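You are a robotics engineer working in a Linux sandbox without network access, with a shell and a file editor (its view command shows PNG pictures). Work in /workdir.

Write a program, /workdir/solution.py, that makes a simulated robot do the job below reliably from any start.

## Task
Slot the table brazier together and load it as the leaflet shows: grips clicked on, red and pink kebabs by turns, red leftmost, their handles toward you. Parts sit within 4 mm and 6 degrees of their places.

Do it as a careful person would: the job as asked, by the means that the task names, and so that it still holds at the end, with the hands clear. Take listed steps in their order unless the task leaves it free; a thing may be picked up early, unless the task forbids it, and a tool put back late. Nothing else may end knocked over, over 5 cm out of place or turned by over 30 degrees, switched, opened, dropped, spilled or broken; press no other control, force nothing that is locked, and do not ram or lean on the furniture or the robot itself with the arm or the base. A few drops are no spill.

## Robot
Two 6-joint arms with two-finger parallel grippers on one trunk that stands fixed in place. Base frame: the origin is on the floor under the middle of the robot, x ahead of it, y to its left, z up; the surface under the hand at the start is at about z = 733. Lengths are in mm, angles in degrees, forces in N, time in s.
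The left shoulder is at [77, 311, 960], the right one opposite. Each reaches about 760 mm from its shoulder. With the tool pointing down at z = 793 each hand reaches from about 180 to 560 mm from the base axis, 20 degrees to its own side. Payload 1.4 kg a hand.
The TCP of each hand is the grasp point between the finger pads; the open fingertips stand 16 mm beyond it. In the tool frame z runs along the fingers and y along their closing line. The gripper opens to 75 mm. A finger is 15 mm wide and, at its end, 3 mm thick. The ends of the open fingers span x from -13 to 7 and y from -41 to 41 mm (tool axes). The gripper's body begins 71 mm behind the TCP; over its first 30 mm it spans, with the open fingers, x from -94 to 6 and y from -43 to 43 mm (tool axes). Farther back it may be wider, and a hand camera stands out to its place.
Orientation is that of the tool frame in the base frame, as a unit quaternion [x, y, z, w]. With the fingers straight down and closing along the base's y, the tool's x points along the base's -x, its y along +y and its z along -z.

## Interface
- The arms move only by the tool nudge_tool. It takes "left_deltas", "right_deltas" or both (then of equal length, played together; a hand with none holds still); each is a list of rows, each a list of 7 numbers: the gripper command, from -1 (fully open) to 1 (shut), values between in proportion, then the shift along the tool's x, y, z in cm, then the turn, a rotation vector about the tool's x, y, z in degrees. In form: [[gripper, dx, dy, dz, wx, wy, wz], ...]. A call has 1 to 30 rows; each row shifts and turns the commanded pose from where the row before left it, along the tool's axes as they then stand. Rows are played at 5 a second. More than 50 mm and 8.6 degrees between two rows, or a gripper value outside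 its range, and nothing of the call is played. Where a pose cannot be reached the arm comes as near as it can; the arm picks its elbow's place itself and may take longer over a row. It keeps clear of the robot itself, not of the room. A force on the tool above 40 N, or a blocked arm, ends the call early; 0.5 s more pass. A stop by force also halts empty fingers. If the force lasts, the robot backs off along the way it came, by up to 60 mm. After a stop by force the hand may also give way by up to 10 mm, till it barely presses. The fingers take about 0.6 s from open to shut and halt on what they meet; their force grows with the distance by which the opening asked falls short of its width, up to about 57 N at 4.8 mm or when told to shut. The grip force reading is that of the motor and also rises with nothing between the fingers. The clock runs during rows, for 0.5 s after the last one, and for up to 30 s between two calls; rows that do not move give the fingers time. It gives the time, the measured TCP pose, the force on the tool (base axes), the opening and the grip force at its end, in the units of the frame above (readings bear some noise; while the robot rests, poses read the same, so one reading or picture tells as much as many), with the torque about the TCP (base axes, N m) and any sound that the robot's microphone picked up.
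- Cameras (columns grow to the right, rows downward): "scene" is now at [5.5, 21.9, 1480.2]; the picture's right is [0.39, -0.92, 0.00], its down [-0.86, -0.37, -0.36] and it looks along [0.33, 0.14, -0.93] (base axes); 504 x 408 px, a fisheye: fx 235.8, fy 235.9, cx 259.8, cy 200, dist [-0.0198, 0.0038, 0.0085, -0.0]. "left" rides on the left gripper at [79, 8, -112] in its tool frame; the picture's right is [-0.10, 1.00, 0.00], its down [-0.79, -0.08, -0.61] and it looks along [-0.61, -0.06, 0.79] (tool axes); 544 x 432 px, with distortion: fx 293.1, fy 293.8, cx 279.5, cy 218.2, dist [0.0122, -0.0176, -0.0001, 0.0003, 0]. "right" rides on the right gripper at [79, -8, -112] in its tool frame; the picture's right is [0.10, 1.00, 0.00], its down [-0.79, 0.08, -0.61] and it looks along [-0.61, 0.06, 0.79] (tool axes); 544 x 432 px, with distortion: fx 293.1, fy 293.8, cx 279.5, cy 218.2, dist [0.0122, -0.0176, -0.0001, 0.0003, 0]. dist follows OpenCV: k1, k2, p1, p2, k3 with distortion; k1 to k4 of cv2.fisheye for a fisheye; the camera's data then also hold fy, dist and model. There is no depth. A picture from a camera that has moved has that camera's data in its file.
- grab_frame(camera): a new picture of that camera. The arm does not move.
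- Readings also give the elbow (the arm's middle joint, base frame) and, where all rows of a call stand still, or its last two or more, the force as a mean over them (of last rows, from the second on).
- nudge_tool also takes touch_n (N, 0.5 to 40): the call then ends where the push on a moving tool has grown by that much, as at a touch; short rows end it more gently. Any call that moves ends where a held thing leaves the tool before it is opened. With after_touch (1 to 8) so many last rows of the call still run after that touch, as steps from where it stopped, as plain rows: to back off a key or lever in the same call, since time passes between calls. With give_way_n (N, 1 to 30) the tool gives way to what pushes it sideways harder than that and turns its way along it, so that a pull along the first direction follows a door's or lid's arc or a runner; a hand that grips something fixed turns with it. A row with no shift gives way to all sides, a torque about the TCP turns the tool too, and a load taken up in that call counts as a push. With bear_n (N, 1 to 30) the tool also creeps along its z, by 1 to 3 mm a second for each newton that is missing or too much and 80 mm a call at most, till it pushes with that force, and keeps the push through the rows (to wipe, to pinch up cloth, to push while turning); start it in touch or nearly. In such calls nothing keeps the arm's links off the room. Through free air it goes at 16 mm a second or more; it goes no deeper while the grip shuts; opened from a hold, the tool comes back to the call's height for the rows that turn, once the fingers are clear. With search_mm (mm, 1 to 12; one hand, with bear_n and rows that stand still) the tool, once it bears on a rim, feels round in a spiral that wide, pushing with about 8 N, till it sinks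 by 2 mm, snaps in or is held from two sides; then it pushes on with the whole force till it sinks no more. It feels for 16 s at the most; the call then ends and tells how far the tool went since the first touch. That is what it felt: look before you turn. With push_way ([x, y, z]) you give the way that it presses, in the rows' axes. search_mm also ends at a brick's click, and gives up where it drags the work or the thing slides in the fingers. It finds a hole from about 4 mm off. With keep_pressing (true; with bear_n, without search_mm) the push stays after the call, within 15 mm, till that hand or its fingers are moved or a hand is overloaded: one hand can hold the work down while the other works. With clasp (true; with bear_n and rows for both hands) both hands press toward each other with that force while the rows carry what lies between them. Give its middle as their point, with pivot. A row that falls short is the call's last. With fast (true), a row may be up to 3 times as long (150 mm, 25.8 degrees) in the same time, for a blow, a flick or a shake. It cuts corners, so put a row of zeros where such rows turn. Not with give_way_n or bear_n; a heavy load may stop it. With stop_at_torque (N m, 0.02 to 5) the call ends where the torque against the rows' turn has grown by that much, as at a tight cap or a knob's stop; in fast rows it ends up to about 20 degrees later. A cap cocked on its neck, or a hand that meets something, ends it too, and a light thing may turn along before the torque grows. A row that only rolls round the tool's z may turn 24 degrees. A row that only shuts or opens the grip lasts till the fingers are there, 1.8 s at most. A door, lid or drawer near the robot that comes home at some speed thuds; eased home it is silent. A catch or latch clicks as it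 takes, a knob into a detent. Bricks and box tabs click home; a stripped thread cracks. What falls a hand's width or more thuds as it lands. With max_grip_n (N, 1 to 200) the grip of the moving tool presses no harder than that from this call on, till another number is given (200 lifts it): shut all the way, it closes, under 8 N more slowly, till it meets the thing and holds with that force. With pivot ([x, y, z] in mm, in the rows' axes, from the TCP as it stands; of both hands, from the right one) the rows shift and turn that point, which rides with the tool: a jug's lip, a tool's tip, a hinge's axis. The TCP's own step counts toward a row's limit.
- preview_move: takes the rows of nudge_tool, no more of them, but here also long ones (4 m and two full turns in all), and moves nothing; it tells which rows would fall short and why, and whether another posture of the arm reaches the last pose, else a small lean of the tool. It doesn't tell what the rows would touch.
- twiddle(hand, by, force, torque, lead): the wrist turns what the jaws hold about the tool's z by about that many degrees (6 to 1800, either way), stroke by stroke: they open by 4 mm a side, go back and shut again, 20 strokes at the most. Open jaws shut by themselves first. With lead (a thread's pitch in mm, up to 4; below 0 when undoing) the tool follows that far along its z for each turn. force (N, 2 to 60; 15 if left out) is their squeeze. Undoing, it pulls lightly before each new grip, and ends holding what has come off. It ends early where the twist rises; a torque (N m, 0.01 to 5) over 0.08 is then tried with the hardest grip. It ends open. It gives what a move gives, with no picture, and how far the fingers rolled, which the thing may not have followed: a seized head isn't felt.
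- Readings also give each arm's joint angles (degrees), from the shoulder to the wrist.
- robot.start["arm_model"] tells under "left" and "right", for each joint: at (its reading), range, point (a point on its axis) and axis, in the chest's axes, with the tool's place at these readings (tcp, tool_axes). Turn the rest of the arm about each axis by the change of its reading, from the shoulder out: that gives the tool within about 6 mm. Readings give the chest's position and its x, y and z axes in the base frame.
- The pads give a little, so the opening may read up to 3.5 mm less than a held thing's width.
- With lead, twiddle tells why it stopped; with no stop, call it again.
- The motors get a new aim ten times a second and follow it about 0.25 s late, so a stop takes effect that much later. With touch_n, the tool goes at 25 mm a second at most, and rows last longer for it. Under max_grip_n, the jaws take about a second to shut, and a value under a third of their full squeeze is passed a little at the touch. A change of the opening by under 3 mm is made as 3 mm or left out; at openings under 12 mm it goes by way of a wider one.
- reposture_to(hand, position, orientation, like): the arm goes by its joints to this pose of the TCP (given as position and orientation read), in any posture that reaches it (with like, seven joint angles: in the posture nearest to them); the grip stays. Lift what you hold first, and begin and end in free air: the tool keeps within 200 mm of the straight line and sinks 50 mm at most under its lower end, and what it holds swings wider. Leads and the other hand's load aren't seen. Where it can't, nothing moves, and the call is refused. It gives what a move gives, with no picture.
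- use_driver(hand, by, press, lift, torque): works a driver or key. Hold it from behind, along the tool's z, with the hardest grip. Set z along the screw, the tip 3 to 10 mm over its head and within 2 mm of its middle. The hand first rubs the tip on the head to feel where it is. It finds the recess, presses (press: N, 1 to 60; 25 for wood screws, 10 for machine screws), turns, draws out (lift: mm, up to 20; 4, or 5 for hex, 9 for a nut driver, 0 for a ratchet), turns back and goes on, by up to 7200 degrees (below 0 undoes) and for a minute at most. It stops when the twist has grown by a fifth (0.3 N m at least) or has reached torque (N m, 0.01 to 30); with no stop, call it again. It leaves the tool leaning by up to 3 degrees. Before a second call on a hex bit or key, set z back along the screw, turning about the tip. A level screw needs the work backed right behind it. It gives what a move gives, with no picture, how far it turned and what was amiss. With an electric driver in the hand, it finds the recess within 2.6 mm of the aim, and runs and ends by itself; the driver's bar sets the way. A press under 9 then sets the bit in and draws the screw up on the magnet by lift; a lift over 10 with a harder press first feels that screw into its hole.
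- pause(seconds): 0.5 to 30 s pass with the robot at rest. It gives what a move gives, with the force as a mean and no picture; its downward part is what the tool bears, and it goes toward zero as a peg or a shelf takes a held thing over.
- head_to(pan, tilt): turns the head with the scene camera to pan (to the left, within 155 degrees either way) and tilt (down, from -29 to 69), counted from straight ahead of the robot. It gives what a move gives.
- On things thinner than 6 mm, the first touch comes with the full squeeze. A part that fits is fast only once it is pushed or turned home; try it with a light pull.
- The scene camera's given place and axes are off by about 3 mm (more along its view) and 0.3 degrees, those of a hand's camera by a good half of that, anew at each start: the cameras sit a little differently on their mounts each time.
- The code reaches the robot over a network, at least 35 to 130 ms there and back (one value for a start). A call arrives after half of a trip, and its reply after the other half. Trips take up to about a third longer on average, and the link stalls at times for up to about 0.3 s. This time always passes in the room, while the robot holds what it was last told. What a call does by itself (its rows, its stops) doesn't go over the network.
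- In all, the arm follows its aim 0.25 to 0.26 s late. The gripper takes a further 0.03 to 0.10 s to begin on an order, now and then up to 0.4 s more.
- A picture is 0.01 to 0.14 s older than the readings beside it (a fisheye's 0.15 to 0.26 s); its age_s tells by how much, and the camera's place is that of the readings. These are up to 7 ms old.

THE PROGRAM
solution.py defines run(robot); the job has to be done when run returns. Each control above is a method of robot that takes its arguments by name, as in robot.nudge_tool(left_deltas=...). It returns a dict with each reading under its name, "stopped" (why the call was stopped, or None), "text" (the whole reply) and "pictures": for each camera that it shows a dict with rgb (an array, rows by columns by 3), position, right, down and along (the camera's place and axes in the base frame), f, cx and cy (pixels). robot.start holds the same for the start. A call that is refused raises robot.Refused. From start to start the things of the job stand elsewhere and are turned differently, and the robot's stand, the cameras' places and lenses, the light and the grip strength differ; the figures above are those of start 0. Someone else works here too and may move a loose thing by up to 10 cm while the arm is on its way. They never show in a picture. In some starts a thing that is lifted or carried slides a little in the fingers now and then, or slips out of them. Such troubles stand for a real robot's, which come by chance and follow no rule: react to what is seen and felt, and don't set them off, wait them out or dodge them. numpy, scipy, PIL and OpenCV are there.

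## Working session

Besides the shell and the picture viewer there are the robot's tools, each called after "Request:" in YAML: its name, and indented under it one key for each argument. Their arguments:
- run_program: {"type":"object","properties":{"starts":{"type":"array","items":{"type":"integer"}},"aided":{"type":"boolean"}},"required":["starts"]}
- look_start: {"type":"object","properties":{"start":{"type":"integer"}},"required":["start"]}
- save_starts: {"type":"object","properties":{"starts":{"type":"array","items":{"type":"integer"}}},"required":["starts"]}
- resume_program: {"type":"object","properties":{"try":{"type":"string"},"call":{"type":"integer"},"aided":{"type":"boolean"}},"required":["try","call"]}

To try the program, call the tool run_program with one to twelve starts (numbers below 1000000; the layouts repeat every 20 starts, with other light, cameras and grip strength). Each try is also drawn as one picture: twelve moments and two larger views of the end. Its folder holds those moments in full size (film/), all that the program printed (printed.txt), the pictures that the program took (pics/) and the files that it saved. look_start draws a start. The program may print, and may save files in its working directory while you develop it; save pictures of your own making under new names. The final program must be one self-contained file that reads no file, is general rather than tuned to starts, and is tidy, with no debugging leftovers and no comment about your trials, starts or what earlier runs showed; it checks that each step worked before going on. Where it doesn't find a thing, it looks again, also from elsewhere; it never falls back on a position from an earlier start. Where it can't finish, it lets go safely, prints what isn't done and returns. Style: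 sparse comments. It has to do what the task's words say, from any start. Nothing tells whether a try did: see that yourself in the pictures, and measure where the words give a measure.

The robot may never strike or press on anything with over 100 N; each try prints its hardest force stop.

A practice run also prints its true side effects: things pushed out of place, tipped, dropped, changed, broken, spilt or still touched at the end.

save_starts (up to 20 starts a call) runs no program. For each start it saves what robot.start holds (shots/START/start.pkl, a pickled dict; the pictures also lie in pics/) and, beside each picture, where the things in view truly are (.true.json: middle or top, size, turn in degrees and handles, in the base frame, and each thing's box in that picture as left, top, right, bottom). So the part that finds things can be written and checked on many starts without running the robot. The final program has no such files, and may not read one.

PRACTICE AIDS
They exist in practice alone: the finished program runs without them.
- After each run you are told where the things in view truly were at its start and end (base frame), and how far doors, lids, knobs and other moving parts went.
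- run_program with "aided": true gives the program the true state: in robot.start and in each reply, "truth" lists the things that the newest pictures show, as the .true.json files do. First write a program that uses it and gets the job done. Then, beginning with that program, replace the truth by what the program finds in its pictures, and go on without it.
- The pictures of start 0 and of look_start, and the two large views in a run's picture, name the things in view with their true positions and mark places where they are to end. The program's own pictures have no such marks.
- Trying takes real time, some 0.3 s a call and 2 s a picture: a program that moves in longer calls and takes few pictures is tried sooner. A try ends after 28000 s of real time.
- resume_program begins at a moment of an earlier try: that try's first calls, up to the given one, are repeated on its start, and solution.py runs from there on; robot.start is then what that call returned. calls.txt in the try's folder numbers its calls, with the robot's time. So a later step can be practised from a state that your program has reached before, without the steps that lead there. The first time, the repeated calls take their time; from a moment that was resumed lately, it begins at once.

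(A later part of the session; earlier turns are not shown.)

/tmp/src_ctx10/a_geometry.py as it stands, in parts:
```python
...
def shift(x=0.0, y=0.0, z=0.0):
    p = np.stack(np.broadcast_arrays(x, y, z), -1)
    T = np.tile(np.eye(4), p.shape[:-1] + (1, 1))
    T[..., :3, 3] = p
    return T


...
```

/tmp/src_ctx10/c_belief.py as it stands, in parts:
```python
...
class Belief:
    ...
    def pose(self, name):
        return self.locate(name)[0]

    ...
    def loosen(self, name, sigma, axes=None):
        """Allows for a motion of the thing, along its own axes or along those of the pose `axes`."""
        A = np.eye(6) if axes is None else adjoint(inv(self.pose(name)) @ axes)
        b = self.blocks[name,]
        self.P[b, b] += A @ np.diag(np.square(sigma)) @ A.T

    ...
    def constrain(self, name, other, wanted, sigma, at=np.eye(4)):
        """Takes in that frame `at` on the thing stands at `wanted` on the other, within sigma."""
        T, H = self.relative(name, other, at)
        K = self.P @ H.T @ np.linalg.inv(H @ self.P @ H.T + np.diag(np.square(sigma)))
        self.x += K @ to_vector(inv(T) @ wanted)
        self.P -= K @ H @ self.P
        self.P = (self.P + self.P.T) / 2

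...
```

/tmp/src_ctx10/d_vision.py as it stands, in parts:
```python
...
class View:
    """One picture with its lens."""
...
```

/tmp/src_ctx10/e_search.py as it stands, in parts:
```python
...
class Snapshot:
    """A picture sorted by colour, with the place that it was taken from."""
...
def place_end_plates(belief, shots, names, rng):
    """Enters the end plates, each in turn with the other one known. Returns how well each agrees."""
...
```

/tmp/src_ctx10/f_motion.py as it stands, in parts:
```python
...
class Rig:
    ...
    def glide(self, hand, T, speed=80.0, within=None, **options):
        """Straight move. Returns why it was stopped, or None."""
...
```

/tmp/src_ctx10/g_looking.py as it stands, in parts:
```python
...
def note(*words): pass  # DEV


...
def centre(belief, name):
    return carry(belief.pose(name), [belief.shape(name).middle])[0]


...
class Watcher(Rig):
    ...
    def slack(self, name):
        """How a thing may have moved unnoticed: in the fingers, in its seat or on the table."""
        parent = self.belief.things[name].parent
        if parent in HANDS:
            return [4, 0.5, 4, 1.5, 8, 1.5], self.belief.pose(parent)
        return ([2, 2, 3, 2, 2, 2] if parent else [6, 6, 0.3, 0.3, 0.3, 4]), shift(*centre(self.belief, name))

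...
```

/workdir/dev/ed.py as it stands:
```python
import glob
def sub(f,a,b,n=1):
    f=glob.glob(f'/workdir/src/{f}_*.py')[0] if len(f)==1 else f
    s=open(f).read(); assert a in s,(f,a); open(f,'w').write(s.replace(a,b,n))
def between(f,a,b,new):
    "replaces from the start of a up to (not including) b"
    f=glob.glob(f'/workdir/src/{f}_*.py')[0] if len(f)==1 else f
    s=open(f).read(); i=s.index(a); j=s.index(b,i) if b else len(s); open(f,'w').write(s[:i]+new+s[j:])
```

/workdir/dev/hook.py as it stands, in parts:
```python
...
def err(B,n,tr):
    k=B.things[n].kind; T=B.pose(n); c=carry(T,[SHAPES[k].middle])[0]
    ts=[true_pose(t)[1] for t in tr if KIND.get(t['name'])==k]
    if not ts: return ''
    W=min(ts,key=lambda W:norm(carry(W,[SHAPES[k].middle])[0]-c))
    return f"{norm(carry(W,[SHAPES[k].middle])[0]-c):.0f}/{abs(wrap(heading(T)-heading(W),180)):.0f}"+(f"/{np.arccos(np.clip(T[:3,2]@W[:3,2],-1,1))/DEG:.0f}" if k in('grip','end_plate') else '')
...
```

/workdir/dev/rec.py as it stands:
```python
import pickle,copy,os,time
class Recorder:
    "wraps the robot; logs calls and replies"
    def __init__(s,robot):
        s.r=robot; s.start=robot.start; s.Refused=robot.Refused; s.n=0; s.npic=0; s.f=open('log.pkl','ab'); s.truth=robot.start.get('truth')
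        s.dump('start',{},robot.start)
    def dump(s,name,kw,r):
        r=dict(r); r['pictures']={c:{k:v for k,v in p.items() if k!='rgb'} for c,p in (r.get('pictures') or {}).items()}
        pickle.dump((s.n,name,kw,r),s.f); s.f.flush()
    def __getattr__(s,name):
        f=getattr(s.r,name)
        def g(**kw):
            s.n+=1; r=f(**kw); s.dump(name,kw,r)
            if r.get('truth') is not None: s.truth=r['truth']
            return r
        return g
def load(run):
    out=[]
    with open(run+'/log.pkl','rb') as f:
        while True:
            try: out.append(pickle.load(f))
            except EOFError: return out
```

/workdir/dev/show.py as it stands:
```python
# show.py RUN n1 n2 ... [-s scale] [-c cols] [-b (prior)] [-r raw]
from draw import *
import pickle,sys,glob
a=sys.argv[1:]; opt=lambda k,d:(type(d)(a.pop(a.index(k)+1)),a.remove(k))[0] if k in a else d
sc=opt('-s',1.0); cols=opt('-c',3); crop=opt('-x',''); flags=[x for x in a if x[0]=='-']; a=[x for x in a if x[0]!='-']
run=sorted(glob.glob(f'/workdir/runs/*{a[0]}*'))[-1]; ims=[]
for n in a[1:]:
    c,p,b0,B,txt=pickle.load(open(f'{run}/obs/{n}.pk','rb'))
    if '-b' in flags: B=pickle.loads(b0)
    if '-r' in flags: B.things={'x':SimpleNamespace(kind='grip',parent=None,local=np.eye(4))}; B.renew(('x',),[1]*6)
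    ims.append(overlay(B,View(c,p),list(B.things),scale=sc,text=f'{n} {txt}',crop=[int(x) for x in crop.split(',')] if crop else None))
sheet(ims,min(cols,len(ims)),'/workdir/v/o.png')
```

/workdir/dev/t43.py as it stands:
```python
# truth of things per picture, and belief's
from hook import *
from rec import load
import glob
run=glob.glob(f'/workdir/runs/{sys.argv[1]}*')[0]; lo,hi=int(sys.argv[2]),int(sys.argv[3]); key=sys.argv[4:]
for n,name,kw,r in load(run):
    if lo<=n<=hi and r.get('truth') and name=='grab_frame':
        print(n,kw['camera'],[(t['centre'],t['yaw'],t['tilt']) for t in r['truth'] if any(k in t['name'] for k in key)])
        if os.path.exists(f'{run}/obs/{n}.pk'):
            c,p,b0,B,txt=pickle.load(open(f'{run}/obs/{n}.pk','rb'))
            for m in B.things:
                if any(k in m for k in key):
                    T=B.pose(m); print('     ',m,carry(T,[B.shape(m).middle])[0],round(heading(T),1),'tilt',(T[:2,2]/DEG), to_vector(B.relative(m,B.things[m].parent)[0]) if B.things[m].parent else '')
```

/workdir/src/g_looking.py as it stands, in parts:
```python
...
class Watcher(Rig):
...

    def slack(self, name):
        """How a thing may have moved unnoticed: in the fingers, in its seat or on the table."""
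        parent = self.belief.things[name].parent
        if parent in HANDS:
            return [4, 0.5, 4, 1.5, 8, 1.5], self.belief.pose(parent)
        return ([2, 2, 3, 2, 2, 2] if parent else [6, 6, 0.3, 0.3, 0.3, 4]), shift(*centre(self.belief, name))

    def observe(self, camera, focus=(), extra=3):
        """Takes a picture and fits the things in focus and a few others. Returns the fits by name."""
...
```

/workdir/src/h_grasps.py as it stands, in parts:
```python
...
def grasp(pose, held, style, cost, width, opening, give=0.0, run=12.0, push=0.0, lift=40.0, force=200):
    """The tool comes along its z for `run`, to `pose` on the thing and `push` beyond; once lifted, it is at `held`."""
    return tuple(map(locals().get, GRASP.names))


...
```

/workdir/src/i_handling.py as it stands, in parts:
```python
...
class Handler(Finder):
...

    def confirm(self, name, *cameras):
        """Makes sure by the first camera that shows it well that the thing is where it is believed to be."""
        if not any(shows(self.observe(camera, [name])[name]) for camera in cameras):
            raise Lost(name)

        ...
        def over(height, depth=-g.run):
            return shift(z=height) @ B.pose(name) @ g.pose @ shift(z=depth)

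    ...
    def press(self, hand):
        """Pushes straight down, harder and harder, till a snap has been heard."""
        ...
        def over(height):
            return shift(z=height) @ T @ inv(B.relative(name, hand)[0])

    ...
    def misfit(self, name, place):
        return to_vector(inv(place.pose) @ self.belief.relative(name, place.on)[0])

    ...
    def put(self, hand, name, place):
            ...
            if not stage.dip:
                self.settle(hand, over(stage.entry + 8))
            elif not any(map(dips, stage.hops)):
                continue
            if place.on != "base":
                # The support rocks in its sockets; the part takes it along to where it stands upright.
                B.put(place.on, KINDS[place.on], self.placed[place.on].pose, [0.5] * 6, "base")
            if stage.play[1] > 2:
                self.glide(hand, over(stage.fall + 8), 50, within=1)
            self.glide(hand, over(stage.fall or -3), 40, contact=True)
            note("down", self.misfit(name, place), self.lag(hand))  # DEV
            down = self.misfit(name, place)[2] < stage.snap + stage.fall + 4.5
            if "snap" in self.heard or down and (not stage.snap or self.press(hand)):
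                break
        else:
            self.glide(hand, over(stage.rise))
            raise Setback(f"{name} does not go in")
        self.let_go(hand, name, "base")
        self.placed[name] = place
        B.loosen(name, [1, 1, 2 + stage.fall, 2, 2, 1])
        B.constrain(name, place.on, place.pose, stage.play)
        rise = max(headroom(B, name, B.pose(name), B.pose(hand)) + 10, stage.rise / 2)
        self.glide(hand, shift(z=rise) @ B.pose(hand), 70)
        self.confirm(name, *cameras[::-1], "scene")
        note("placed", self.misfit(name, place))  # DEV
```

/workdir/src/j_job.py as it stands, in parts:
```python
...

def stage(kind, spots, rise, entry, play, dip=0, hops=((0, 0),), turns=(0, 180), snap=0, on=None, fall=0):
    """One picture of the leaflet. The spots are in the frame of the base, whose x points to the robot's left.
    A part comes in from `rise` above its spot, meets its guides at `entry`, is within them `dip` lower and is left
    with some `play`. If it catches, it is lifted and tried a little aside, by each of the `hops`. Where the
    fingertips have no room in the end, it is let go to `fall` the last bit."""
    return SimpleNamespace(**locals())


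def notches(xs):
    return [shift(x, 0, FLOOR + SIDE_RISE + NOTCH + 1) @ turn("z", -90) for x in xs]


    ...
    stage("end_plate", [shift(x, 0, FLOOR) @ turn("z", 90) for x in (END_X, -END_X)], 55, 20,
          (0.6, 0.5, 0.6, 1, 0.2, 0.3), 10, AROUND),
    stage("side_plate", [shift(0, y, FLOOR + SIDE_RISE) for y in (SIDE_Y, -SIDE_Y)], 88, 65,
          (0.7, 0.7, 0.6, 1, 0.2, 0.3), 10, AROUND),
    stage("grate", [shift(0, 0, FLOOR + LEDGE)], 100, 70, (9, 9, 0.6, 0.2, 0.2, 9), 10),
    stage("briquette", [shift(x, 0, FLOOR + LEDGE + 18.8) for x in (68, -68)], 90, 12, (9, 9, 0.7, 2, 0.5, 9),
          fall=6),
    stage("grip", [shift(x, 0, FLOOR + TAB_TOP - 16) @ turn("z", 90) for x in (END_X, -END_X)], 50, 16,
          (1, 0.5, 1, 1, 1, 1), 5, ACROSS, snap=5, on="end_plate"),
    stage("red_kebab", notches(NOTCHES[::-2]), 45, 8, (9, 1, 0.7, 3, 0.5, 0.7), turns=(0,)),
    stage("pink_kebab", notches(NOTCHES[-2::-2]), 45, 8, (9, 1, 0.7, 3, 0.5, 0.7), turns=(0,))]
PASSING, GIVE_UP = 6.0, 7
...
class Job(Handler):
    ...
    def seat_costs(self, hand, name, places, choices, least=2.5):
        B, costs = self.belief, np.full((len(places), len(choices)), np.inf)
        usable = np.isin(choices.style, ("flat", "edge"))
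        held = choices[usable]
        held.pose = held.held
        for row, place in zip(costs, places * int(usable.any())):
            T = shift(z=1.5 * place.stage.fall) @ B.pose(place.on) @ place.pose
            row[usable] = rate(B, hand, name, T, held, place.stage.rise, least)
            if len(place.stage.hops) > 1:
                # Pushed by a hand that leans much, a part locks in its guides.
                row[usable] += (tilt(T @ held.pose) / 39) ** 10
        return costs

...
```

```bash
cd /workdir/dev; python3 - <<'EOF'
from ed import *
sub('i','''    def confirm(self, name, *cameras):''','''    def slack(self, name):
        hand = self.belief.things[name].parent
        if hand not in HANDS:
            return super().slack(name)
        rock = 0.3 if self.grasp[hand].style == "flat" and "plate" in name else 1.5
        return [4, 0.5, 4, rock, 8, rock], self.belief.pose(hand)

    def confirm(self, name, *cameras):''')
sub('g','''        """How a thing may have moved unnoticed: in the fingers, in its seat or on the table."""
        parent = self.belief.things[name].parent
        if parent in HANDS:
            return [4, 0.5, 4, 1.5, 8, 1.5], self.belief.pose(parent)
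        return ([2, 2, 3, 2, 2, 2] if parent else [6, 6, 0.3, 0.3, 0.3, 4]), shift(*centre(self.belief, name))''','''        """How a thing may have moved unnoticed, and about which pose."""
        seated = self.belief.things[name].parent
        return ([2, 2, 3, 2, 2, 2] if seated else [6, 6, 0.3, 0.3, 0.3, 4]), shift(*centre(self.belief, name))''')
sub('i','''            self.glide(hand, over(stage.fall or -3), 40, contact=True)
            note("down", self.misfit(name, place), self.lag(hand))  # DEV
            down = self.misfit(name, place)[2] < stage.snap + stage.fall + 4.5
            if "snap" in self.heard or down and (not stage.snap or self.press(hand)):
                break
''','''            for height in stage.steps:
                self.glide(hand, over(height), 40, contact=True)
                short = self.misfit(name, place)[2]
                if short > height + 7:
                    break
            note("down", self.misfit(name, place), self.lag(hand))  # DEV
            if "snap" in self.heard or short < stage.safe and (not stage.snap or self.press(hand)):
                break
''')
sub('i','''                self.glide(hand, over(stage.fall + 8), 50, within=1)''','''                self.glide(hand, over(stage.steps[0] + 9), 50, within=1)''')
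sub('i','''        B.loosen(name, [1, 1, 2 + stage.fall, 2, 2, 1])
        B.constrain(name, place.on, place.pose, stage.play)
''','''        B.loosen(name, [1, 1, 2 + max(short, 0), 2, 2, 1])
        B.constrain(name, place.on, place.pose, stage.play)
''')
sub('j','''def stage(kind, spots, rise, entry, play, dip=0, hops=((0, 0),), turns=(0, 180), snap=0, on=None, fall=0):
    """One picture of the leaflet. The spots are in the frame of the base, whose x points to the robot's left.
    A part comes in from `rise` above its spot, meets its guides at `entry`, is within them `dip` lower and is left
    with some `play`. If it catches, it is lifted and tried a little aside, by each of the `hops`. Where the
    fingertips have no room in the end, it is let go to `fall` the last bit."""''','''def stage(kind, spots, rise, entry, play, dip=0, hops=((0, 0),), steps=(-3,), safe=4.5, turns=(0, 180), snap=False,
          on=None):
    """One picture of the leaflet. The spots are in the frame of the base, whose x points to the robot's left.
    A part comes in from `rise` above its spot, meets its guides at `entry` and is within them `dip` lower; if it
    catches, it is tried a little aside, by each of the `hops`. It goes on down by the heights in `steps`, may be
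    let go below the height `safe`, from where its weight takes it home, and is left with some `play`."""''')
sub('j','''          (0.6, 0.5, 0.6, 1, 0.2, 0.3), 10, AROUND),''','''          (0.6, 0.5, 0.6, 1, 0.2, 0.3), 10, AROUND, safe=9),''')
sub('j','''          (0.7, 0.7, 0.6, 1, 0.2, 0.3), 10, AROUND),''','''          (0.7, 0.7, 0.6, 1, 0.2, 0.3), 10, AROUND, (24, 10, -3), 27),''')
sub('j','''          fall=6),''','''          steps=(6,), safe=10.5),''')
sub('j','''5, ACROSS, snap=5, on="end_plate"),''','''5, ACROSS, safe=9.5, snap=True, on="end_plate"),''')
sub('j','''notches(NOTCHES[::-2]), 45, 8, (9, 1, 0.7, 3, 0.5, 0.7), turns=(0,)),''','''notches(NOTCHES[::-2]), 45, 8, (9, 1, 0.7, 3, 0.5, 0.7), steps=(-1.5,), turns=(0,)),''')
sub('j','''notches(NOTCHES[-2::-2]), 45, 8, (9, 1, 0.7, 3, 0.5, 0.7), turns=(0,))]''','''notches(NOTCHES[-2::-2]), 45, 8, (9, 1, 0.7, 3, 0.5, 0.7), steps=(-1.5,), turns=(0,))]''')
sub('j','''shift(z=1.5 * place.stage.fall)''','''shift(z=1.5 * max(place.stage.steps[-1], 0))''')
EOF
grep -n "fall" ../src/*.py | cut -c1-160; cat ../src/e_search.py
```

```text
../src/h_grasps.py:32:    """Pinches on the ledge of a fallen end plate. Taken askew, the plate turns square to the pads as it lifts."""
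../src/h_grasps.py:55:    """Pinches on the raised rims of a fallen end plate, askew like those on its ledge."""
from d_vision import *  # DEV


# ---------------------------------------------------------------- search

BRASS, BARS = ANY, ANY + 1
PALETTE = np.vstack([COLOURS[:ANY] @ METRIC, (-0.25, -0.1, 0.03)])
DECK = np.array([152.0, 412.0, 895.0])
GROUNDS = dict(tray=[WHITE], leaflet=[WHITE, DARK, BARS, BRASS], base=[DARK, BARS, BRASS], grate=[DARK, BARS, BRASS], rack=[BRASS])
TILTS = dict(grip=(0, 90), end_plate=(0, 99), side_plate=(90,))
RAISED = dict(red_kebab=5, pink_kebab=5, base=4, racked_sides=RACK_FLOOR)


def slab(xs, ys, zs, colour):
    return np.array(list(itertools.product(xs, ys, zs)), float), colour


OUTLINES = {kind: [solid for solid in shape.solids if solid[1] != ANY] for kind, shape in SHAPES.items()}
OUTLINES.update(leaflet=OUTLINES["leaflet"][:1], grate=[slab((-114, 114), (-59, 59), (0, 4), BARS)],
                side_plate=[slab((-140, 140), (-1.5, 1.5), (0, 72), BRASS)],
                racked_sides=[slab((-140, 140), (y - 1.5, y + 1.5), (0, 72), BRASS) for y in (0, RACK_PITCH)])


def square(size):
    return np.ones((size, size), np.uint8)


def ramp(value, low, high):
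    return np.clip((value - low) / (high - low), 0, 1)


def table_spots(front, height):
    return np.column_stack(grid(np.arange(front, 840, 5.0), np.arange(-550, 590, 5.0), height))


def paint(mask, view, points):
    uv = view.project(points[points[:, 2] > 15])
    if len(uv) > 2:
        cv2.fillConvexPoly(mask, cv2.convexHull(np.clip(uv, -2000, 2000).round().astype(np.int32)), 1)


def silhouette(belief, view, camera, names, grow):
    mask = np.zeros(view.size[::-1], np.uint8)
    for name in names:
        T, s = inv(camera) @ belief.pose(name), belief.shape(name)
        for _, skin in s.hulls[:s.body if name == view.camera else None]:
            paint(mask, view, carry(T, skin))
    return cv2.dilate(mask, square(2 * grow + 1))


class Snapshot:
    """A picture sorted by colour, with the place that it was taken from."""

    def __init__(self, belief, view):
        self.view, self.pose, self.joints = view, belief.pose(view.key), dict(belief.joints)
        self.hidden = self.mask(belief, HANDS, 4)
        self.paint(self.hidden, np.column_stack(grid((0, DECK[0]), np.linspace(-DECK[1], DECK[1], 9), DECK[2])))
        for hand in set(HANDS) - {view.camera}:
            for ball, radius in zip(arm_spheres(hand, belief.pose(hand)), ARM_RADII):
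                self.paint(self.hidden, ball + np.vstack([np.eye(3), -np.eye(3)]) * radius * 1.2)
        features = view.features - self.wood(self.hidden | self.mask(belief, belief.things))
        light = features[..., 0].copy()
        features[..., 0] = np.clip(light, -0.7, 0.2)
        miss = norm((features[..., None, :] - PALETTE) / (0.2, 0.3, 0.2)) ** 2
        odds = np.exp((miss.min(-1, keepdims=True) - miss) / 2)
        like = list(np.moveaxis(odds / odds.sum(-1, keepdims=True), -1, 0))
        like[DARK] = np.maximum(like[DARK] + like[WHITE] * ramp(light, -0.05, -0.25), ramp(light, -0.45, -0.6) / 2)
        reach = 2 * int(view.focal[0] * 14 / (self.pose[2, 3] - TABLE)) + 1
        like[WHITE] = cv2.morphologyEx(like[WHITE], cv2.MORPH_CLOSE, square(reach + 4))
        _, hue, saturation = np.moveaxis(cv2.blur(features, (3, 3)), -1, 0)
        like[BRASS] = ramp(light, -0.05, -0.18) * ramp(hue, 0.16, 0.04) * ramp(np.abs(saturation), 0.4, 0.25)
        like[BRASS] -= cv2.morphologyEx(like[BRASS], cv2.MORPH_OPEN, square(4 * reach))
        stripes = cv2.blur(np.abs(light - cv2.blur(light, (reach // 2 | 1,) * 2)), (reach, reach))
        like.append(ramp(stripes, 0.05, 0.15) * (cv2.blur(light, (reach, reach)) < -0.3))
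        self.like = np.dstack(like).astype(np.float32)

    def wood(self, covered):
        """The colour of the bare table, as it varies over the picture."""
        features, table = self.view.features, np.zeros_like(covered)
        for y in range(-520, 560, 120):
            self.paint(table, np.column_stack(grid(np.linspace(220, 800, 6), (y, y + 120), TABLE)))
        bare = table > covered
        ground = features[bare] if bare.sum() > 100 else features.reshape(-1, 3)
        wood = np.median(ground[ground[:, 2] >= np.median(ground[:, 2])], 0)
        size = int(self.view.focal[0] * 170 / (self.pose[2, 3] - TABLE))
        for scale in (4 * size, size, size, size):
            weight = (bare * np.exp(-norm((features - wood - (0.08, 0, 0)) / (0.25, 0.2, 0.2)) ** 2) + 1e-4)[..., None]
            sums = np.dstack([weight * np.where(weight > 1e-3, features, wood), weight]).astype(np.float32)
            sums = cv2.blur(cv2.blur(sums, (scale, scale)), (scale, scale))
            wood = sums[..., :3] / sums[..., 3:]
        return wood

    def lookup(self, image, points, outside=0, channel=slice(None)):
        local = carry(inv(self.pose).astype(points.dtype), points)
        uv = np.clip(self.view.project(local) + 1.5, 0, self.view.size + 1).astype(int)
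        return np.pad(image, ((1, 1), (1, 1), (0, 0)), constant_values=outside)[uv[..., 1], uv[..., 0], channel]

    def paint(self, mask, points):
        paint(mask, self.view, carry(inv(self.pose), points))

    def mask(self, belief, names, grow=1):
        return silhouette(belief, self.view, self.pose, names, grow)

    def evidence(self, belief, backdrop=None):
        """For each pixel and colour: 1 where it shows, -1 where it doesn't, 0 where known things leave it open."""
        out = 2 * self.like - 1
        for name in set(belief.things) - {backdrop}:
            kind, colours = belief.things[name].kind, range(BARS + 1)
            covered = self.mask(belief, [name], 2 if kind in GROUNDS else 1) > 0
            out[covered] = np.maximum(out[covered], 0) * ~np.isin(colours, GROUNDS.get(kind, colours))
        out[self.hidden > 0] = 0
        return out


@functools.lru_cache
def faces(kind, count):
    """Points spread evenly over a thing's faces, with the outward area and the colour that each stands for."""
    triangles = [(points[simplex], plane[:3], colour) for points, colour in OUTLINES[kind]
                 for convex in [ConvexHull(points)] for simplex, plane in zip(convex.simplices, convex.equations)]
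    corners, normals, colours = map(np.array, zip(*triangles))
    areas = np.cumsum(norm(np.cross(corners[:, 1] - corners[:, 0], corners[:, 2] - corners[:, 0])) / 2)
    k = np.searchsorted(areas, (np.arange(count) + 0.5) / count * areas[-1])
    shares = np.diff(np.sort(np.outer(np.arange(count), (0.7549, 0.5698)) % 1), prepend=0, append=1)
    return np.einsum("ni,nij->nj", shares, corners[k]), normals[k] * areas[-1] / count, colours[k]


def coverage(shots, kind, poses, count, size=1.0):
    """Area of the thing that lies on its colours less the area that does not, and the whole area, over all views."""
    points, areas, colours = faces(kind, count)
    middle = points.mean(0)
    X = carry(poses, middle + size * (points - middle)).astype(np.float32)
    score = whole = 0
    for shot, evidence in shots:
        facing = np.maximum(unit(carry(inv(poses), shot.pose[None, :3, 3])[:, 0] - middle) @ areas.T, 0) * size ** 2
        score, whole = score + (facing * shot.lookup(evidence, X, channel=colours)).sum(1), whole + facing.sum(1)
    return score, whole


def outline_match(shots, poses, reach):
    """Length of an end plate's outline that lies on edges of the pictures."""
    s = SHAPES["end_plate"].samples
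    s = s[np.abs(s[:, 1] - 1.5) < 0.1]
    sides = carry(poses, np.vstack([s[:, :3] * (1, 0, 1) + k * reach * s[:, 6:9] for k in (-1, 1)])).astype(np.float32)
    total = 0
    for shot, evidence in shots:
        inner, outer = np.split(shot.lookup(np.dstack([shot.view.features, evidence[..., DARK]]), sides), 2, 1)
        total = total + np.tanh(norm((outer - inner)[..., :3]) / 0.3) * (inner[..., 3] > 0) @ s[:, 14]
    return total


def propose(belief, snapshots, kind, rng, free=False, count=3000):
    """Poses in which a thing of this kind best explains the pictures, each with the share of it that shows.
    It rests on the table or, if free, may lean on something."""
    shots = [(shot, shot.evidence(belief, "leaflet" if free else None)) for shot in snapshots]
    corners = np.vstack([points for points, _ in OUTLINES[kind]])
    middle, floor = (corners.min(0) + corners.max(0)) / 2, TABLE + RAISED.get(kind, 0)
    tilts = rng.choice(TILTS.get(kind, [0]), count) + free * rng.normal(0, 25, count) * rng.integers(2, size=count)
    poses = turn("z", rng.uniform(0, 360, count)) @ turn("x", tilts) @ shift(*-middle)
    spots, colour = table_spots(belief.front, floor + middle[2]), OUTLINES[kind][-1][1]
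    odds = np.maximum(sum(shot.lookup(evidence, spots, channel=colour) for shot, evidence in shots), 0) ** 2 + 1e-6
    poses = shift(*spots[rng.choice(len(spots), count, p=odds.astype(float) / odds.astype(float).sum())].T) @ poses
    radius, freedom = norm(corners - middle).max(), np.array([1, 1, free, free, free, 1])
    box = np.array(list(itertools.product(*zip(corners.min(0), corners.max(0)))))
    for scale in (20, 14, 10, 7, 5, 3.5, 2.5, 1.5, 1):
        low = carry(poses, corners)[..., 2].min(1) - floor
        poses = shift(z=(np.clip(low, 0, 25) * free if scale < 20 else 0) - low) @ poses
        score, whole = coverage(shots, kind, poses, 120 if scale > 7 else 400)
        fill = score / whole
        if kind in ("briquette", "grip"):
            score = 1.45 * score - 0.45 * coverage(shots, kind, poses, 120, 1.8)[0]
        if kind == "end_plate":
            score = 0.3 * score + 25 * outline_match(shots, poses, max(2, 0.7 * scale))
        if kind in ("racked_sides", "end_plate"):
            score = score * fill ** 2
        x, y, _ = carry(poses, [middle])[:, 0].T
        order = np.argsort(-score * (x > belief.front) * (np.abs(y - 20) < 570))
        marks, best = carry(poses, box), []
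        while len(order) and len(best) < (30 if scale > 7 else 10):
            best.append(order[0])
            order = order[norm(marks[order] - marks[order[0]]).max(1) > 20]
        if scale == 1:
            return [(poses[k], fill[k]) for k in best if score[k] > 0.6 * score[best[0]] and fill[k] > 0.1]
        seeds = poses[np.repeat(best, 12 + 150 // np.arange(2, len(best) + 2))]
        if free and scale > 3:
            seeds[::4] = seeds[::4] @ shift(z=95) @ turn("y", 180)
        steps = rng.normal(size=(len(seeds), 6)) * freedom * np.repeat((scale, 1.3 * scale / radius / DEG), 3)
        pivots = shift(*carry(seeds, [middle])[:, 0].T)
        poses = np.vstack([poses[best], pivots @ from_vector(steps * rng.uniform(0.2, 1, (len(seeds), 1))) @ inv(pivots) @ seeds])


def is_gone(belief, shot, name):
    """Whether the picture speaks against the thing's believed place more than for it."""
    shots = [(shot, shot.evidence(belief, name))]
    score, whole = coverage(shots, belief.things[name].kind, belief.pose(name)[None], 400)
    FILLS.append(f"{name}:{score[0] / whole[0]:.2f}")  # DEV
    return score[0] < -0.1 * whole[0]
FILLS=[]  # DEV


def enter(belief, name, kind, T, far=5.0, leaning=False):
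    """Puts a thing into the belief at a pose that is good to about `far`."""
    belief.put(name, kind, T, [0.01] * 6)
    angle = far / SHAPES[kind].radius / DEG
    sigma = [far, far, far, angle, angle, angle] if leaning else [far, far, 0.5, 0.3, 0.3, angle]
    belief.loosen(name, sigma, shift(*carry(T, [SHAPES[kind].middle])[0]))


def lay(belief, name, kind, T):
    """Enters a thing found on the table, or the rack with its two side plates. Returns the names to check."""
    if kind != "racked_sides":
        enter(belief, name, kind, T)
        return [name]
    if heading(T) > 0:
        T = T @ shift(0, RACK_PITCH) @ turn("z", 180)
    enter(belief, "rack", "rack", shift(z=-RACK_FLOOR) @ T, 14)
    names = ["side_plate1", "side_plate2"]
    for k, name in enumerate(names):
        belief.put(name, "side_plate", shift(0, k * RACK_PITCH, RACK_FLOOR), [3, 0.7, 0.5, 1, 0.2, 0.4], "rack")
        belief.attach(name, None)
    return names


def adopt(belief, view, name, kind, candidates):
    """Enters a thing at the candidate pose whose edges agree best with the picture. Returns whether any did."""
    trials = []
    for T, fill in candidates:
        trial = copy.deepcopy(belief)
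        score = fill + fit(trial, view, lay(trial, name, kind, T), 0.45).quality
        trials += [(score, trial)] * int(score > 0.85)
        if score > 1.4:
            break
    if trials:
        vars(belief).update(vars(max(trials, key=lambda trial: trial[0])[1]))
    return bool(trials)


def spot(belief, shot, name, kind, rng):
    return adopt(belief, shot.view, name, kind, propose(belief, [shot], kind, rng)[:4])


def recall(belief, shots, name):
    """Fits a thing in earlier pictures of the hands' cameras. Returns the share of its edges that agree."""
    now, fits = belief.joints, []
    for shot in [shot for shot in shots[::-1] if shot.view.camera in HANDS] * 2:
        belief.joints = shot.joints
        fits.append(fit(belief, shot.view, [name], 0.5))
    belief.joints, fits = now, fits[len(fits) // 2:]
    return sum(f.quality * f.seen for f in fits) / (sum(f.seen for f in fits) + 10)


def place_end_plates(belief, shots, names, rng):
    """Enters the end plates, each in turn with the other one known. Returns how well each agrees."""
    agreement = dict.fromkeys(names, 0.0)
    for name in names * len(names):
        if agreement[name] < 0.55:
            belief.things.pop(name, None)
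            for T, _ in propose(belief, shots, "end_plate", rng, True)[:1]:
                enter(belief, name, "end_plate", T, 5, True)
                agreement[name] = recall(belief, shots, name)
    return agreement


def pocket_side(belief, shot, name):
    """Above 0 if the seams round a grip's pocket show where it is believed to be, below 0 if they show opposite."""
    T = inv(shot.pose) @ belief.pose(name)
    facing = unit(inv(T)[:3, 3] - (0, 0, 13))[1]
    x, z = np.meshgrid(np.arange(-25, 25.1, 0.5), np.arange(2, 24.1, 0.5))
    face = sample(shot.view.log, shot.view.project(carry(T, np.dstack([x, 0 * x + 6.1 * np.sign(facing), z])))).mean(-1)

    def seams(face):
        return np.ptp(face[:15, 13:26].mean(0)) + np.ptp(face[:15, -26:-13].mean(0)) + np.ptp(face[23:34].mean(1))

    return ramp(abs(facing), 0.3, 0.7) * (seams(face) - seams(face[::-1]))


def settle_grip(belief, shots, name):
    """Enters a grip standing or lying, whichever the pictures bear out. Returns whether they leave no doubt."""
    T, trials = belief.pose(name), []
    standing = shift(*carry(T, [(0, 0, 13)])[0, :2], TABLE) @ turn("z", heading(T))
    for rest in (standing, standing @ shift(0, 13, 6.1) @ turn("x", 90)):
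        trial = copy.deepcopy(belief)
        enter(trial, name, "grip", rest, 6)
        agreement = recall(trial, shots, name)
        pocket = np.mean([pocket_side(trial, shot, name) for shot in shots])
        trials.append(SimpleNamespace(pose=trial.pose(name), score=agreement + min(abs(pocket), 0.5) / 3, pocket=pocket))
    best = max(trials, key=lambda trial: trial.score)
    GRIPS[:] = [(round(t.score, 2), round(t.pocket, 2)) for t in trials]  # DEV
    if best.score < 0.5 or abs(trials[0].score - trials[1].score) < 0.12 or best is trials[1] and abs(best.pocket) < 0.2:
        return False
    enter(belief, name, "grip", best.pose @ shift(z=26) @ turn("y", 180) if best.pocket < -0.2 else best.pose, 1.5)
    return True
GRIPS=[]  # DEV
```

```bash
cd /workdir/dev; python3 lg.py 043_start56 28 121 -p | cut -c1-160 | grep -v "^  \[.*\] [LR] .*B\*" ; python3 t43.py 043_start56 36 41 end
```

```text
  [29] L S1:57/68/1.2 B:21/99/1.2 S2:48/70/1.2 G:14/96/0.4 T:7/86/0.3
  [34] L S2:23/65/0.9
  [36] L S2:42/79/1.0 S1:21/81/0.9
  [38] L
  [40] L G:51/92/1.8 S2:36/65/0.9 S1:36/97/0.9 Q2:12/86/0.6
  end plates {'end_plate1': (0.12866895799517558), 'end_plate2': 0.0}
CK 40 clock 81 E1:54/22/30 t=95
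  slide [509.7 64.5] -79.23366965353303 [35. 40. 33. 23.] [2.2]
  at grasp [0.1 -0.1 0.2]
  closed 2.9 [0.2 0.1 -0.1 -0.1 0. -0. ]
  slid [0.8 -0.4 -0.6 -0.3 -0.3 0.1] [0.3 0.2 0.5 4.8 3. -4.5]
CK 61 clock 117 E1:54/22/30 t=126
  [68] L S2:28/79/0.8 S1:24/81/1.0
  [70] L S2:35/80/3.6 S1:27/83/0.7
  [72] L
  [74] L S2:26/64/1.9
  end plates {'end_plate1': (0.1266660891948144), 'end_plate2': 0.0}
  !! f_motion.Setback: no end_plate found fetch:322
CK 77 clock 152 E1:51/18/24 t=159
  [83] L S2:52/69/1.4 B:10/84/0.9
  [85] L G:132/70/2.1 S1:38/86/2.4 S2:28/94/1.0
  [87] L
  [89] L S2:26/20/0.4 S1:20/71/4.6
  end plates {'end_plate1': (0.17679788068539912), 'end_plate2': (0.47107918549895067)}
  choose ('left', 'end_plate2') skew [-90.7 4.4 14.4 27.1 48.9 -12.6] 29.3
  [92] L B:13/91/1.0 E1:18/47/1.7 E2*:30/55/2.2
  !! f_motion.Lost: lost sight of end_plate2 fetch:325 pick:73 seize:56 confirm:20
  [97] L E2:32/62/1.8 B:15/86/0.7 E1:21/25/0.5
CK 97 clock 197 E1:42/15/23 t=202
  choose ('left', 'end_plate2') skew [-90.7 4.4 14.4 27.1 48.9 -12.6] 29.9
  [100] L B:13/90/1.0 E1:16/48/1.8 E2*:29/53/2.0
  !! f_motion.Lost: lost sight of end_plate2 fetch:325 pick:73 seize:56 confirm:20
  [105] L E2:33/75/2.1 E1:21/31/0.7
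CK 105 clock 212 E1:42/15/23 t=216
  choose ('left', 'end_plate2') skew [-90.7 4.4 14.4 27.1 48.9 -12.6] 30.8
  [108] L B:13/80/1.7 E1:16/47/1.8 E2*:29/54/1.5
  !! f_motion.Lost: lost sight of end_plate2 fetch:325 pick:73 seize:56 confirm:20
  [113] L E2:35/73/2.0 E1:22/27/0.6 B:11/74/0.9
CK 113 clock 228 E1:42/15/23 t=228
  choose ('left', 'end_plate2') skew [-91. 3.4 14.1 20.6 49.4 -9.6] 31.0
  [116] L B:10/88/1.3 E1:15/44/1.0 E2*:29/61/1.7
  at grasp [-0. 0.6 0.8]
  closed 5.0 [0.3 -12.7 1.3 4. -1.4 2.3]
  [121] L E1:19/6/1.3 E2*:24/95/2.0
  in hand 2.9 [1. 0.1 2.9 2.1 -4.7 -0.9]
CK 121 clock 241 E1:75/13/20 E2:7/0/9 t=242
  put end_plate2 left ('end_plate', 0) [inf inf]
36 left [([663.0, 390.0, 749.0], 91.0, 102), ([620.0, 496.0, 759.0], -89.0, 93)]
38 left [([663.0, 390.0, 749.0], 91.0, 102), ([620.0, 496.0, 759.0], -89.0, 93)]
40 left [([663.0, 390.0, 749.0], 91.0, 102), ([620.0, 496.0, 759.0], -89.0, 93)]
```

```bash
cd /workdir/dev; python3 show.py 043_start56 34 36 38 40 92 97 -s 1.1 -c 3
```

```text
(no output)
```

View /workdir/v/o.png

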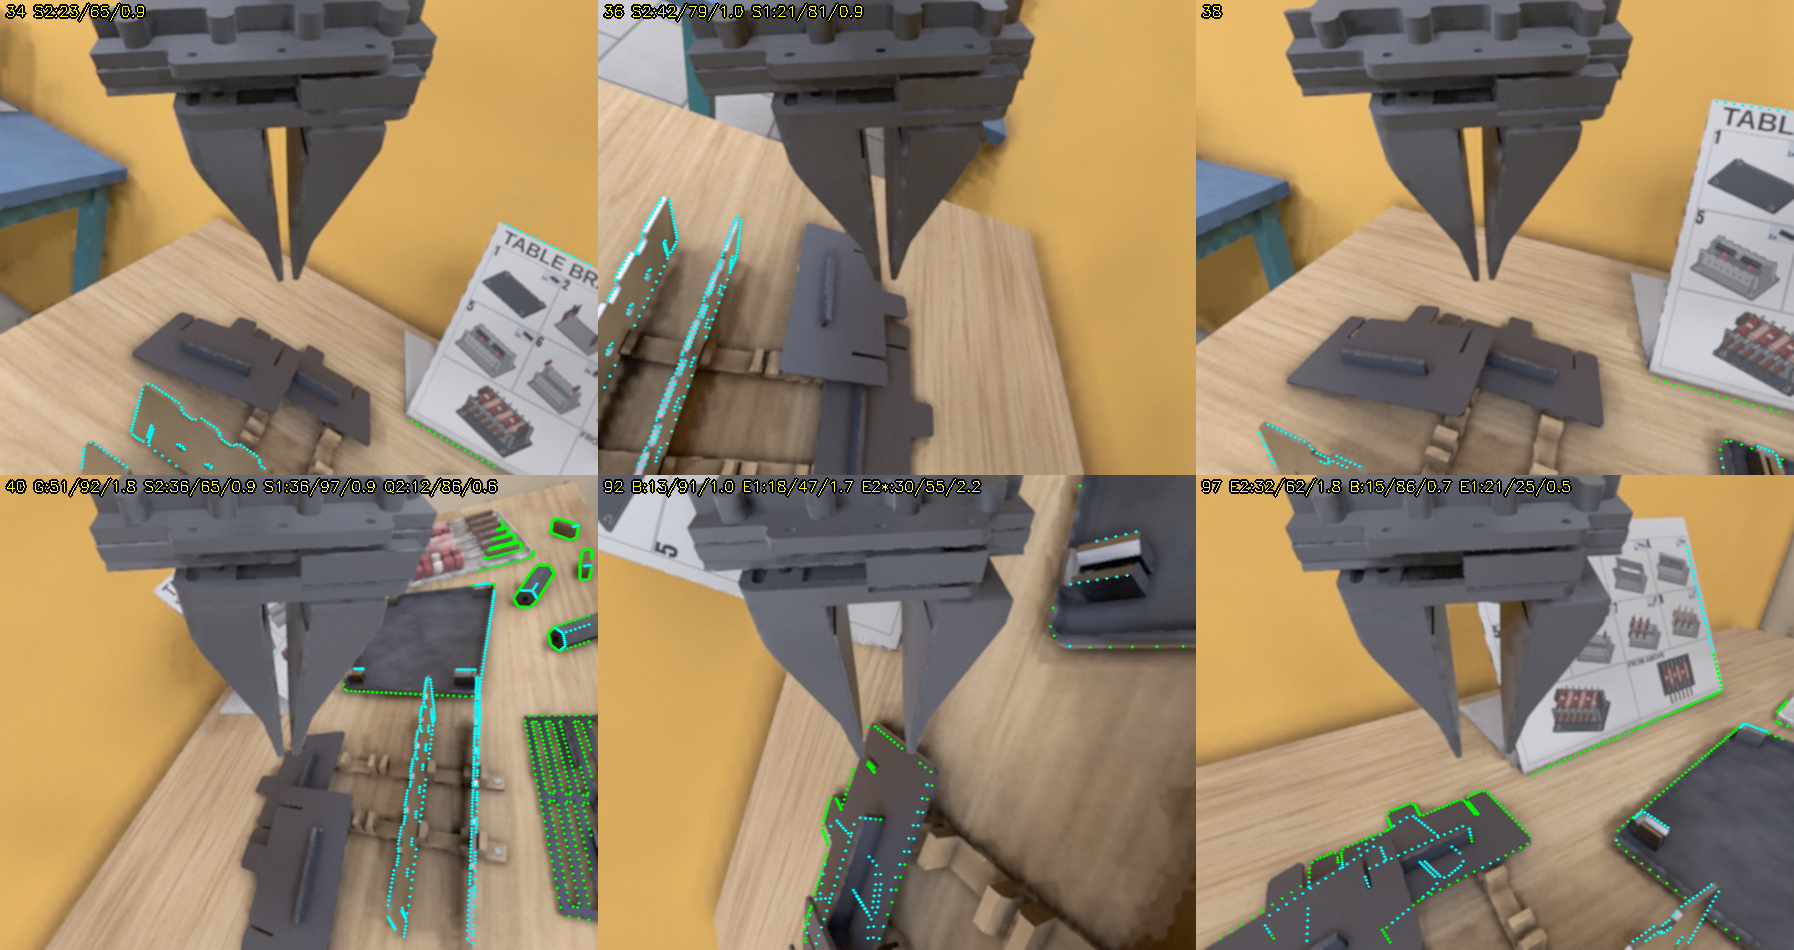

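```bash
cd /workdir/dev; grep -l "place_end_plates" *.py; for f in $(grep -l "place_end_plates" t*.py | tail -2); do echo "== $f"; cat $f; done; grep -c "end plates" ../runs/*/dev.log | grep -v ":0"; cat draw.py; ls ../runs/043_start56/pics | head
```

```text
t20.py
== t20.py
from t17 import *
import e_search
D=truths()
if '-e' in sys.argv: e_search.EW[:]=eval(sys.argv.pop(sys.argv.index('-e')+1)); sys.argv.remove('-e')
for s in sys.argv[1:]:
    B,shots=load(s); S=shots[0]; spots=table_spots(150,TABLE)
    B.front=np.percentile(spots[S.lookup(S.like,spots,channel=WOOD)>.6,0],1)-8
    out=[]
    for seed in range(3):
        t=time.time(); [B.things.pop(n) for n in B.named('end_plate')]
        ag=place_end_plates(B,shots,['end_plate1','end_plate2'],np.random.default_rng(seed))
        out.append(' '.join(err(B,n,D[int(s)])+f'({ag[n]:.2f})' for n in B.named('end_plate')))
    print(s,'front',B.front,B.pose('rack')[0,3].round(),' | '.join(out),f'{time.time()-t:.0f}s',flush=True)
../runs/028_start27/dev.log:1
../runs/035_start22/dev.log:1
../runs/035_start36/dev.log:3
../runs/040_start20/dev.log:1
../runs/040_start29/dev.log:1
../runs/040_start37/dev.log:6
../runs/040_start38/dev.log:2
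../runs/042_start23/dev.log:1
../runs/042_start40/dev.log:1
../runs/042_start58/dev.log:1
../runs/043_start31/dev.log:1
../runs/043_start34/dev.log:1
../runs/043_start56/dev.log:5
../runs/043_start78/dev.log:1
import sys; sys.path.insert(0,'/workdir/src')
from d_vision import *
def overlay(belief,view,names=None,scale=2,gamma=.7,text='',crop=None):
    names=names or list(belief.things)+([view.camera] if view.camera in HANDS else [])
    im=cv2.resize(view.rgb[:,:,::-1],None,fx=scale,fy=scale,interpolation=cv2.INTER_CUBIC)
    im=(255*(np.clip(im,0,255)/255.)**gamma).astype('u1')
    E=visible_edges(belief,view,names)
    if E is not None:
        for p,c in zip(E.uv,E.contrast):
            cv2.circle(im,tuple(np.round(((p+.5)*scale-.5)*16).astype(int)),int(12+3*scale),(0,255,0) if norm(c) else (255,255,0),-1,cv2.LINE_AA,4)
    if view.camera in HANDS: im=np.ascontiguousarray(im[::-1,::-1])
    if crop is not None: im=np.ascontiguousarray(im[int(crop[1]*scale):int(crop[3]*scale),int(crop[0]*scale):int(crop[2]*scale)])
    for i,t in enumerate(text.split('\n')): cv2.putText(im,t,(5,16+16*i),0,.5,(0,0,0),3); cv2.putText(im,t,(5,16+16*i),0,.5,(0,255,255),1)
    return im
def sheet(ims,cols,out):
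    H=max(i.shape[0] for i in ims);W=max(i.shape[1] for i in ims)
    ims=[np.pad(i,((0,H-i.shape[0]),(0,W-i.shape[1]),(0,0))) for i in ims]
    while len(ims)%cols: ims.append(np.zeros_like(ims[0]))
    cv2.imwrite(out,np.vstack([np.hstack(ims[i:i+cols]) for i in range(0,len(ims),cols)]))
def tool_of(d,h):
    T=shift(*d[h+'_position']); T[:3,:3]=Rotation.from_quat(d[h+'_orientation']).as_matrix(); return T
def feed(B,d):
    for h in HANDS: B.read(h,tool_of(d,h),d[h+'_grip_width'])
def mounts(B,d):
    for c,p in d['pictures'].items():
        C=frame(p['right'],p['down'],p['along'],p['position']); U,_,V=np.linalg.svd(C[:3,:3]); C[:3,:3]=U@V
        if c in HANDS:
            C=inv(tool_of(d,c))@C; C[:3,3]=CAMERA_PLACE[c]
        B.mounts[c]=C
KIND={'brazier base':'base','brazier end plate':'end_plate','notched side plate':'side_plate','coal grate':'grate','charcoal briquette':'briquette','wooden carrying grip':'grip','lamb cube kebab':'red_kebab','minced kebab':'pink_kebab'}
def true_pose(t):
    k=KIND[t['name']]; T=shift(*t['centre'])@turn('z',t['yaw'])@turn('x',t['tilt'])
    if 'kebab' in k: T=T@turn('z',90)
    return k,T@shift(*-SHAPES[k].middle)
000_left.json
000_left.png
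000_right.json
000_right.png
000_scene.json
000_scene.png
005_scene.json
005_scene.png
008_right.json
008_right.png
```

```bash
cd /workdir/dev; cat > ends.py <<'EOF'
# dataset of end-plate searches from run logs
from hook import *
from rec import load as loadlog
import glob,re
from e_search import *
def cases():
    out=[]
    for f in sorted(glob.glob('/workdir/runs/0[2-9]*/dev.log')):
        run=os.path.dirname(f); ns=[]; k=0
        for l in open(f):
            m=re.match(r'  \[(\d+)\] [LR]',l)
            if m: ns.append(int(m[1]))
            if 'end plates' in l: out.append((run,tuple(ns[-4:]),l.count('end_plate'))); k+=1
    return out
def view_of(run,n):
    c,p,b0,B,txt=pickle.load(open(f'{run}/obs/{n}.pk','rb')); return B,View(c,p)
def load(case):
    run,ns,k=case; shots=[]
    for n in ns:
        B,v=view_of(run,n); shots.append(Snapshot(B,v))
    tr=None
    for n,name,kw,r in loadlog(run):
        if n<=ns[-1] and r.get('truth') and sum('end' in t['name'] for t in r['truth'])==2: tr=r['truth']
    return B,shots,tr
if __name__=='__main__':
    for i,c in enumerate(cases()): print(i,c[0][-11:],c[1:])
EOF
python3 ends.py; cat > t44.py <<'EOF'
from ends import *
import e_search
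C=cases(); seeds=2
for i in [int(a) for a in sys.argv[1:]]:
    try: B,shots,tr=load(C[i])
    except Exception as e: print(i,'skip',repr(e)); continue
    names=[n for n in ('end_plate1','end_plate2') if n not in B.things]; out=[]; t=time.time()
    for seed in range(seeds):
        b=copy.deepcopy(B)
        ag=place_end_plates(b,shots,names,np.random.default_rng(seed))
        out.append(' '.join((err(b,n,tr) if n in b.things else '-')+f'({ag[n]:.2f})' for n in names))
    print(i,C[i][0][-11:],' | '.join(out),f'{(time.time()-t)/seeds:.0f}s',flush=True)
EOF
(OMP_NUM_THREADS=1 python3 t44.py 0 1 2 3 4 5 6 7 8 9 10 11 12 >/tmp/a.txt 2>&1 & OMP_NUM_THREADS=1 python3 t44.py 13 14 15 16 17 18 19 20 21 22 23 24 25 > /tmp/b.txt 2>&1; wait); cat /tmp/a.txt /tmp/b.txt
```

```text
0 028_start27 ((35, 37, 39, 41), 2)
1 035_start22 ((34, 36, 38, 40), 2)
2 035_start36 ((36, 38, 40, 42), 2)
3 035_start36 ((67, 69, 71, 73), 2)
4 035_start36 ((120, 122, 124, 126), 1)
5 040_start20 ((34, 36, 38, 40), 2)
6 040_start29 ((34, 36, 39, 41), 2)
7 040_start37 ((34, 36, 38, 40), 2)
8 040_start37 ((47, 49, 51, 53), 2)
9 040_start37 ((70, 72, 74, 77), 2)
10 040_start37 ((86, 88, 90, 92), 2)
11 040_start37 ((101, 103, 105, 107), 2)
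12 040_start37 ((195, 197, 199, 201), 1)
13 040_start38 ((34, 36, 38, 40), 2)
14 040_start38 ((204, 206, 208, 210), 1)
15 042_start23 ((34, 36, 38, 40), 2)
16 042_start40 ((34, 36, 38, 40), 2)
17 042_start58 ((34, 36, 38, 40), 2)
18 043_start31 ((34, 36, 38, 40), 2)
19 043_start34 ((34, 36, 39, 41), 2)
20 043_start56 ((34, 36, 38, 40), 2)
21 043_start56 ((68, 70, 72, 74), 2)
22 043_start56 ((83, 85, 87, 89), 2)
23 043_start56 ((172, 174, 176, 178), 1)
24 043_start56 ((187, 189, 191, 193), 1)
25 043_start78 ((34, 36, 38, 40), 2)
0 028_start27 4/0/0(0.72) 4/0/0(0.72) | 4/0/0(0.72) 4/0/1(0.68) 3s
1 035_start22 4/1/2(0.61) 4/0/1(0.70) | 4/1/2(0.60) 4/0/0(0.71) 3s
2 035_start36 50/19/26(0.17) -(0.00) | 4/0/174(0.74) 3/0/1(0.70) 6s
3 035_start36 66/1/67(0.27) 2/0/1(0.67) | 68/2/66(0.25) 1/1/2(0.63) 5s
4 035_start36 1/0/179(0.42) | 6/2/177(0.39) 2s
5 040_start20 6/0/1(0.60) 6/0/0(0.68) | 6/0/1(0.60) 6/0/0(0.68) 3s
6 040_start29 4/1/1(0.52) 3/0/0(0.70) | 4/1/1(0.53) 3/0/0(0.70) 5s
7 040_start37 6/0/1(0.42) 10/1/162(0.49) | 9/1/2(0.28) 33/1/39(0.25) 7s
8 040_start37 7/0/1(0.44) 7/0/162(0.60) | 6/0/0(0.39) 31/1/34(0.28) 7s
9 040_start37 36/84/85(0.24) 57/84/93(0.12) | 38/76/82(0.20) 63/79/82(0.14) 8s
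10 040_start37 6/1/2(0.23) 59/13/61(0.14) | 17/44/131(0.07) 81/67/85(0.09) 7s
11 040_start37 6/0/162(0.52) 31/7/134(0.14) | 6/0/162(0.52) 40/17/99(0.05) 7s
12 040_start37 7/0/2(0.61) | 7/0/2(0.61) 2s
13 040_start38 10/0/0(0.56) 10/0/0(0.74) | 10/0/0(0.56) 10/0/1(0.74) 3s
14 040_start38 9/0/0(0.60) | 9/0/0(0.60) 1s
15 042_start23 5/0/1(0.63) 6/0/0(0.73) | 5/0/1(0.63) 6/0/0(0.72) 3s
16 042_start40 7/0/1(0.63) 6/0/0(0.83) | 7/0/1(0.62) 6/0/0(0.83) 3s
17 042_start58 8/0/1(0.66) 7/0/1(0.56) | 8/0/1(0.66) 7/0/1(0.56) 3s
18 043_start31 3/0/162(0.68) 3/0/0(0.72) | 3/0/162(0.68) 3/0/0(0.72) 3s
19 043_start34 8/0/0(0.76) 8/0/0(0.73) | 8/0/0(0.76) 8/0/0(0.73) 3s
20 043_start56 3/0/174(0.68) 4/1/1(0.67) | 5/1/1(0.67) 3/0/174(0.66) 5s
21 043_start56 2/0/174(0.42) 3/0/0(0.48) | 2/0/174(0.41) 3/0/0(0.48) 6s
22 043_start56 1/0/174(0.56) 1/0/0(0.58) | 1/0/174(0.57) 1/0/0(0.58) 6s
23 043_start56 2/1/161(0.41) | 2/1/161(0.32) 1s
24 043_start56 3/0/162(0.55) | 3/0/162(0.56) 1s
25 043_start78 2/0/0(0.53) 1/0/0(0.74) | 2/0/0(0.53) 2/0/0(0.74) 4s
```

```bash
cd /workdir/dev; python3 show.py 040_start37 70 72 74 77 86 88 90 92 -s 0.9 -c 4; python3 t43.py 040_start37 70 70 end
```

```text
70 left [([586.0, 415.0, 768.0], 89.0, 89), ([666.0, 442.0, 744.0], -91.0, 99)]
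```

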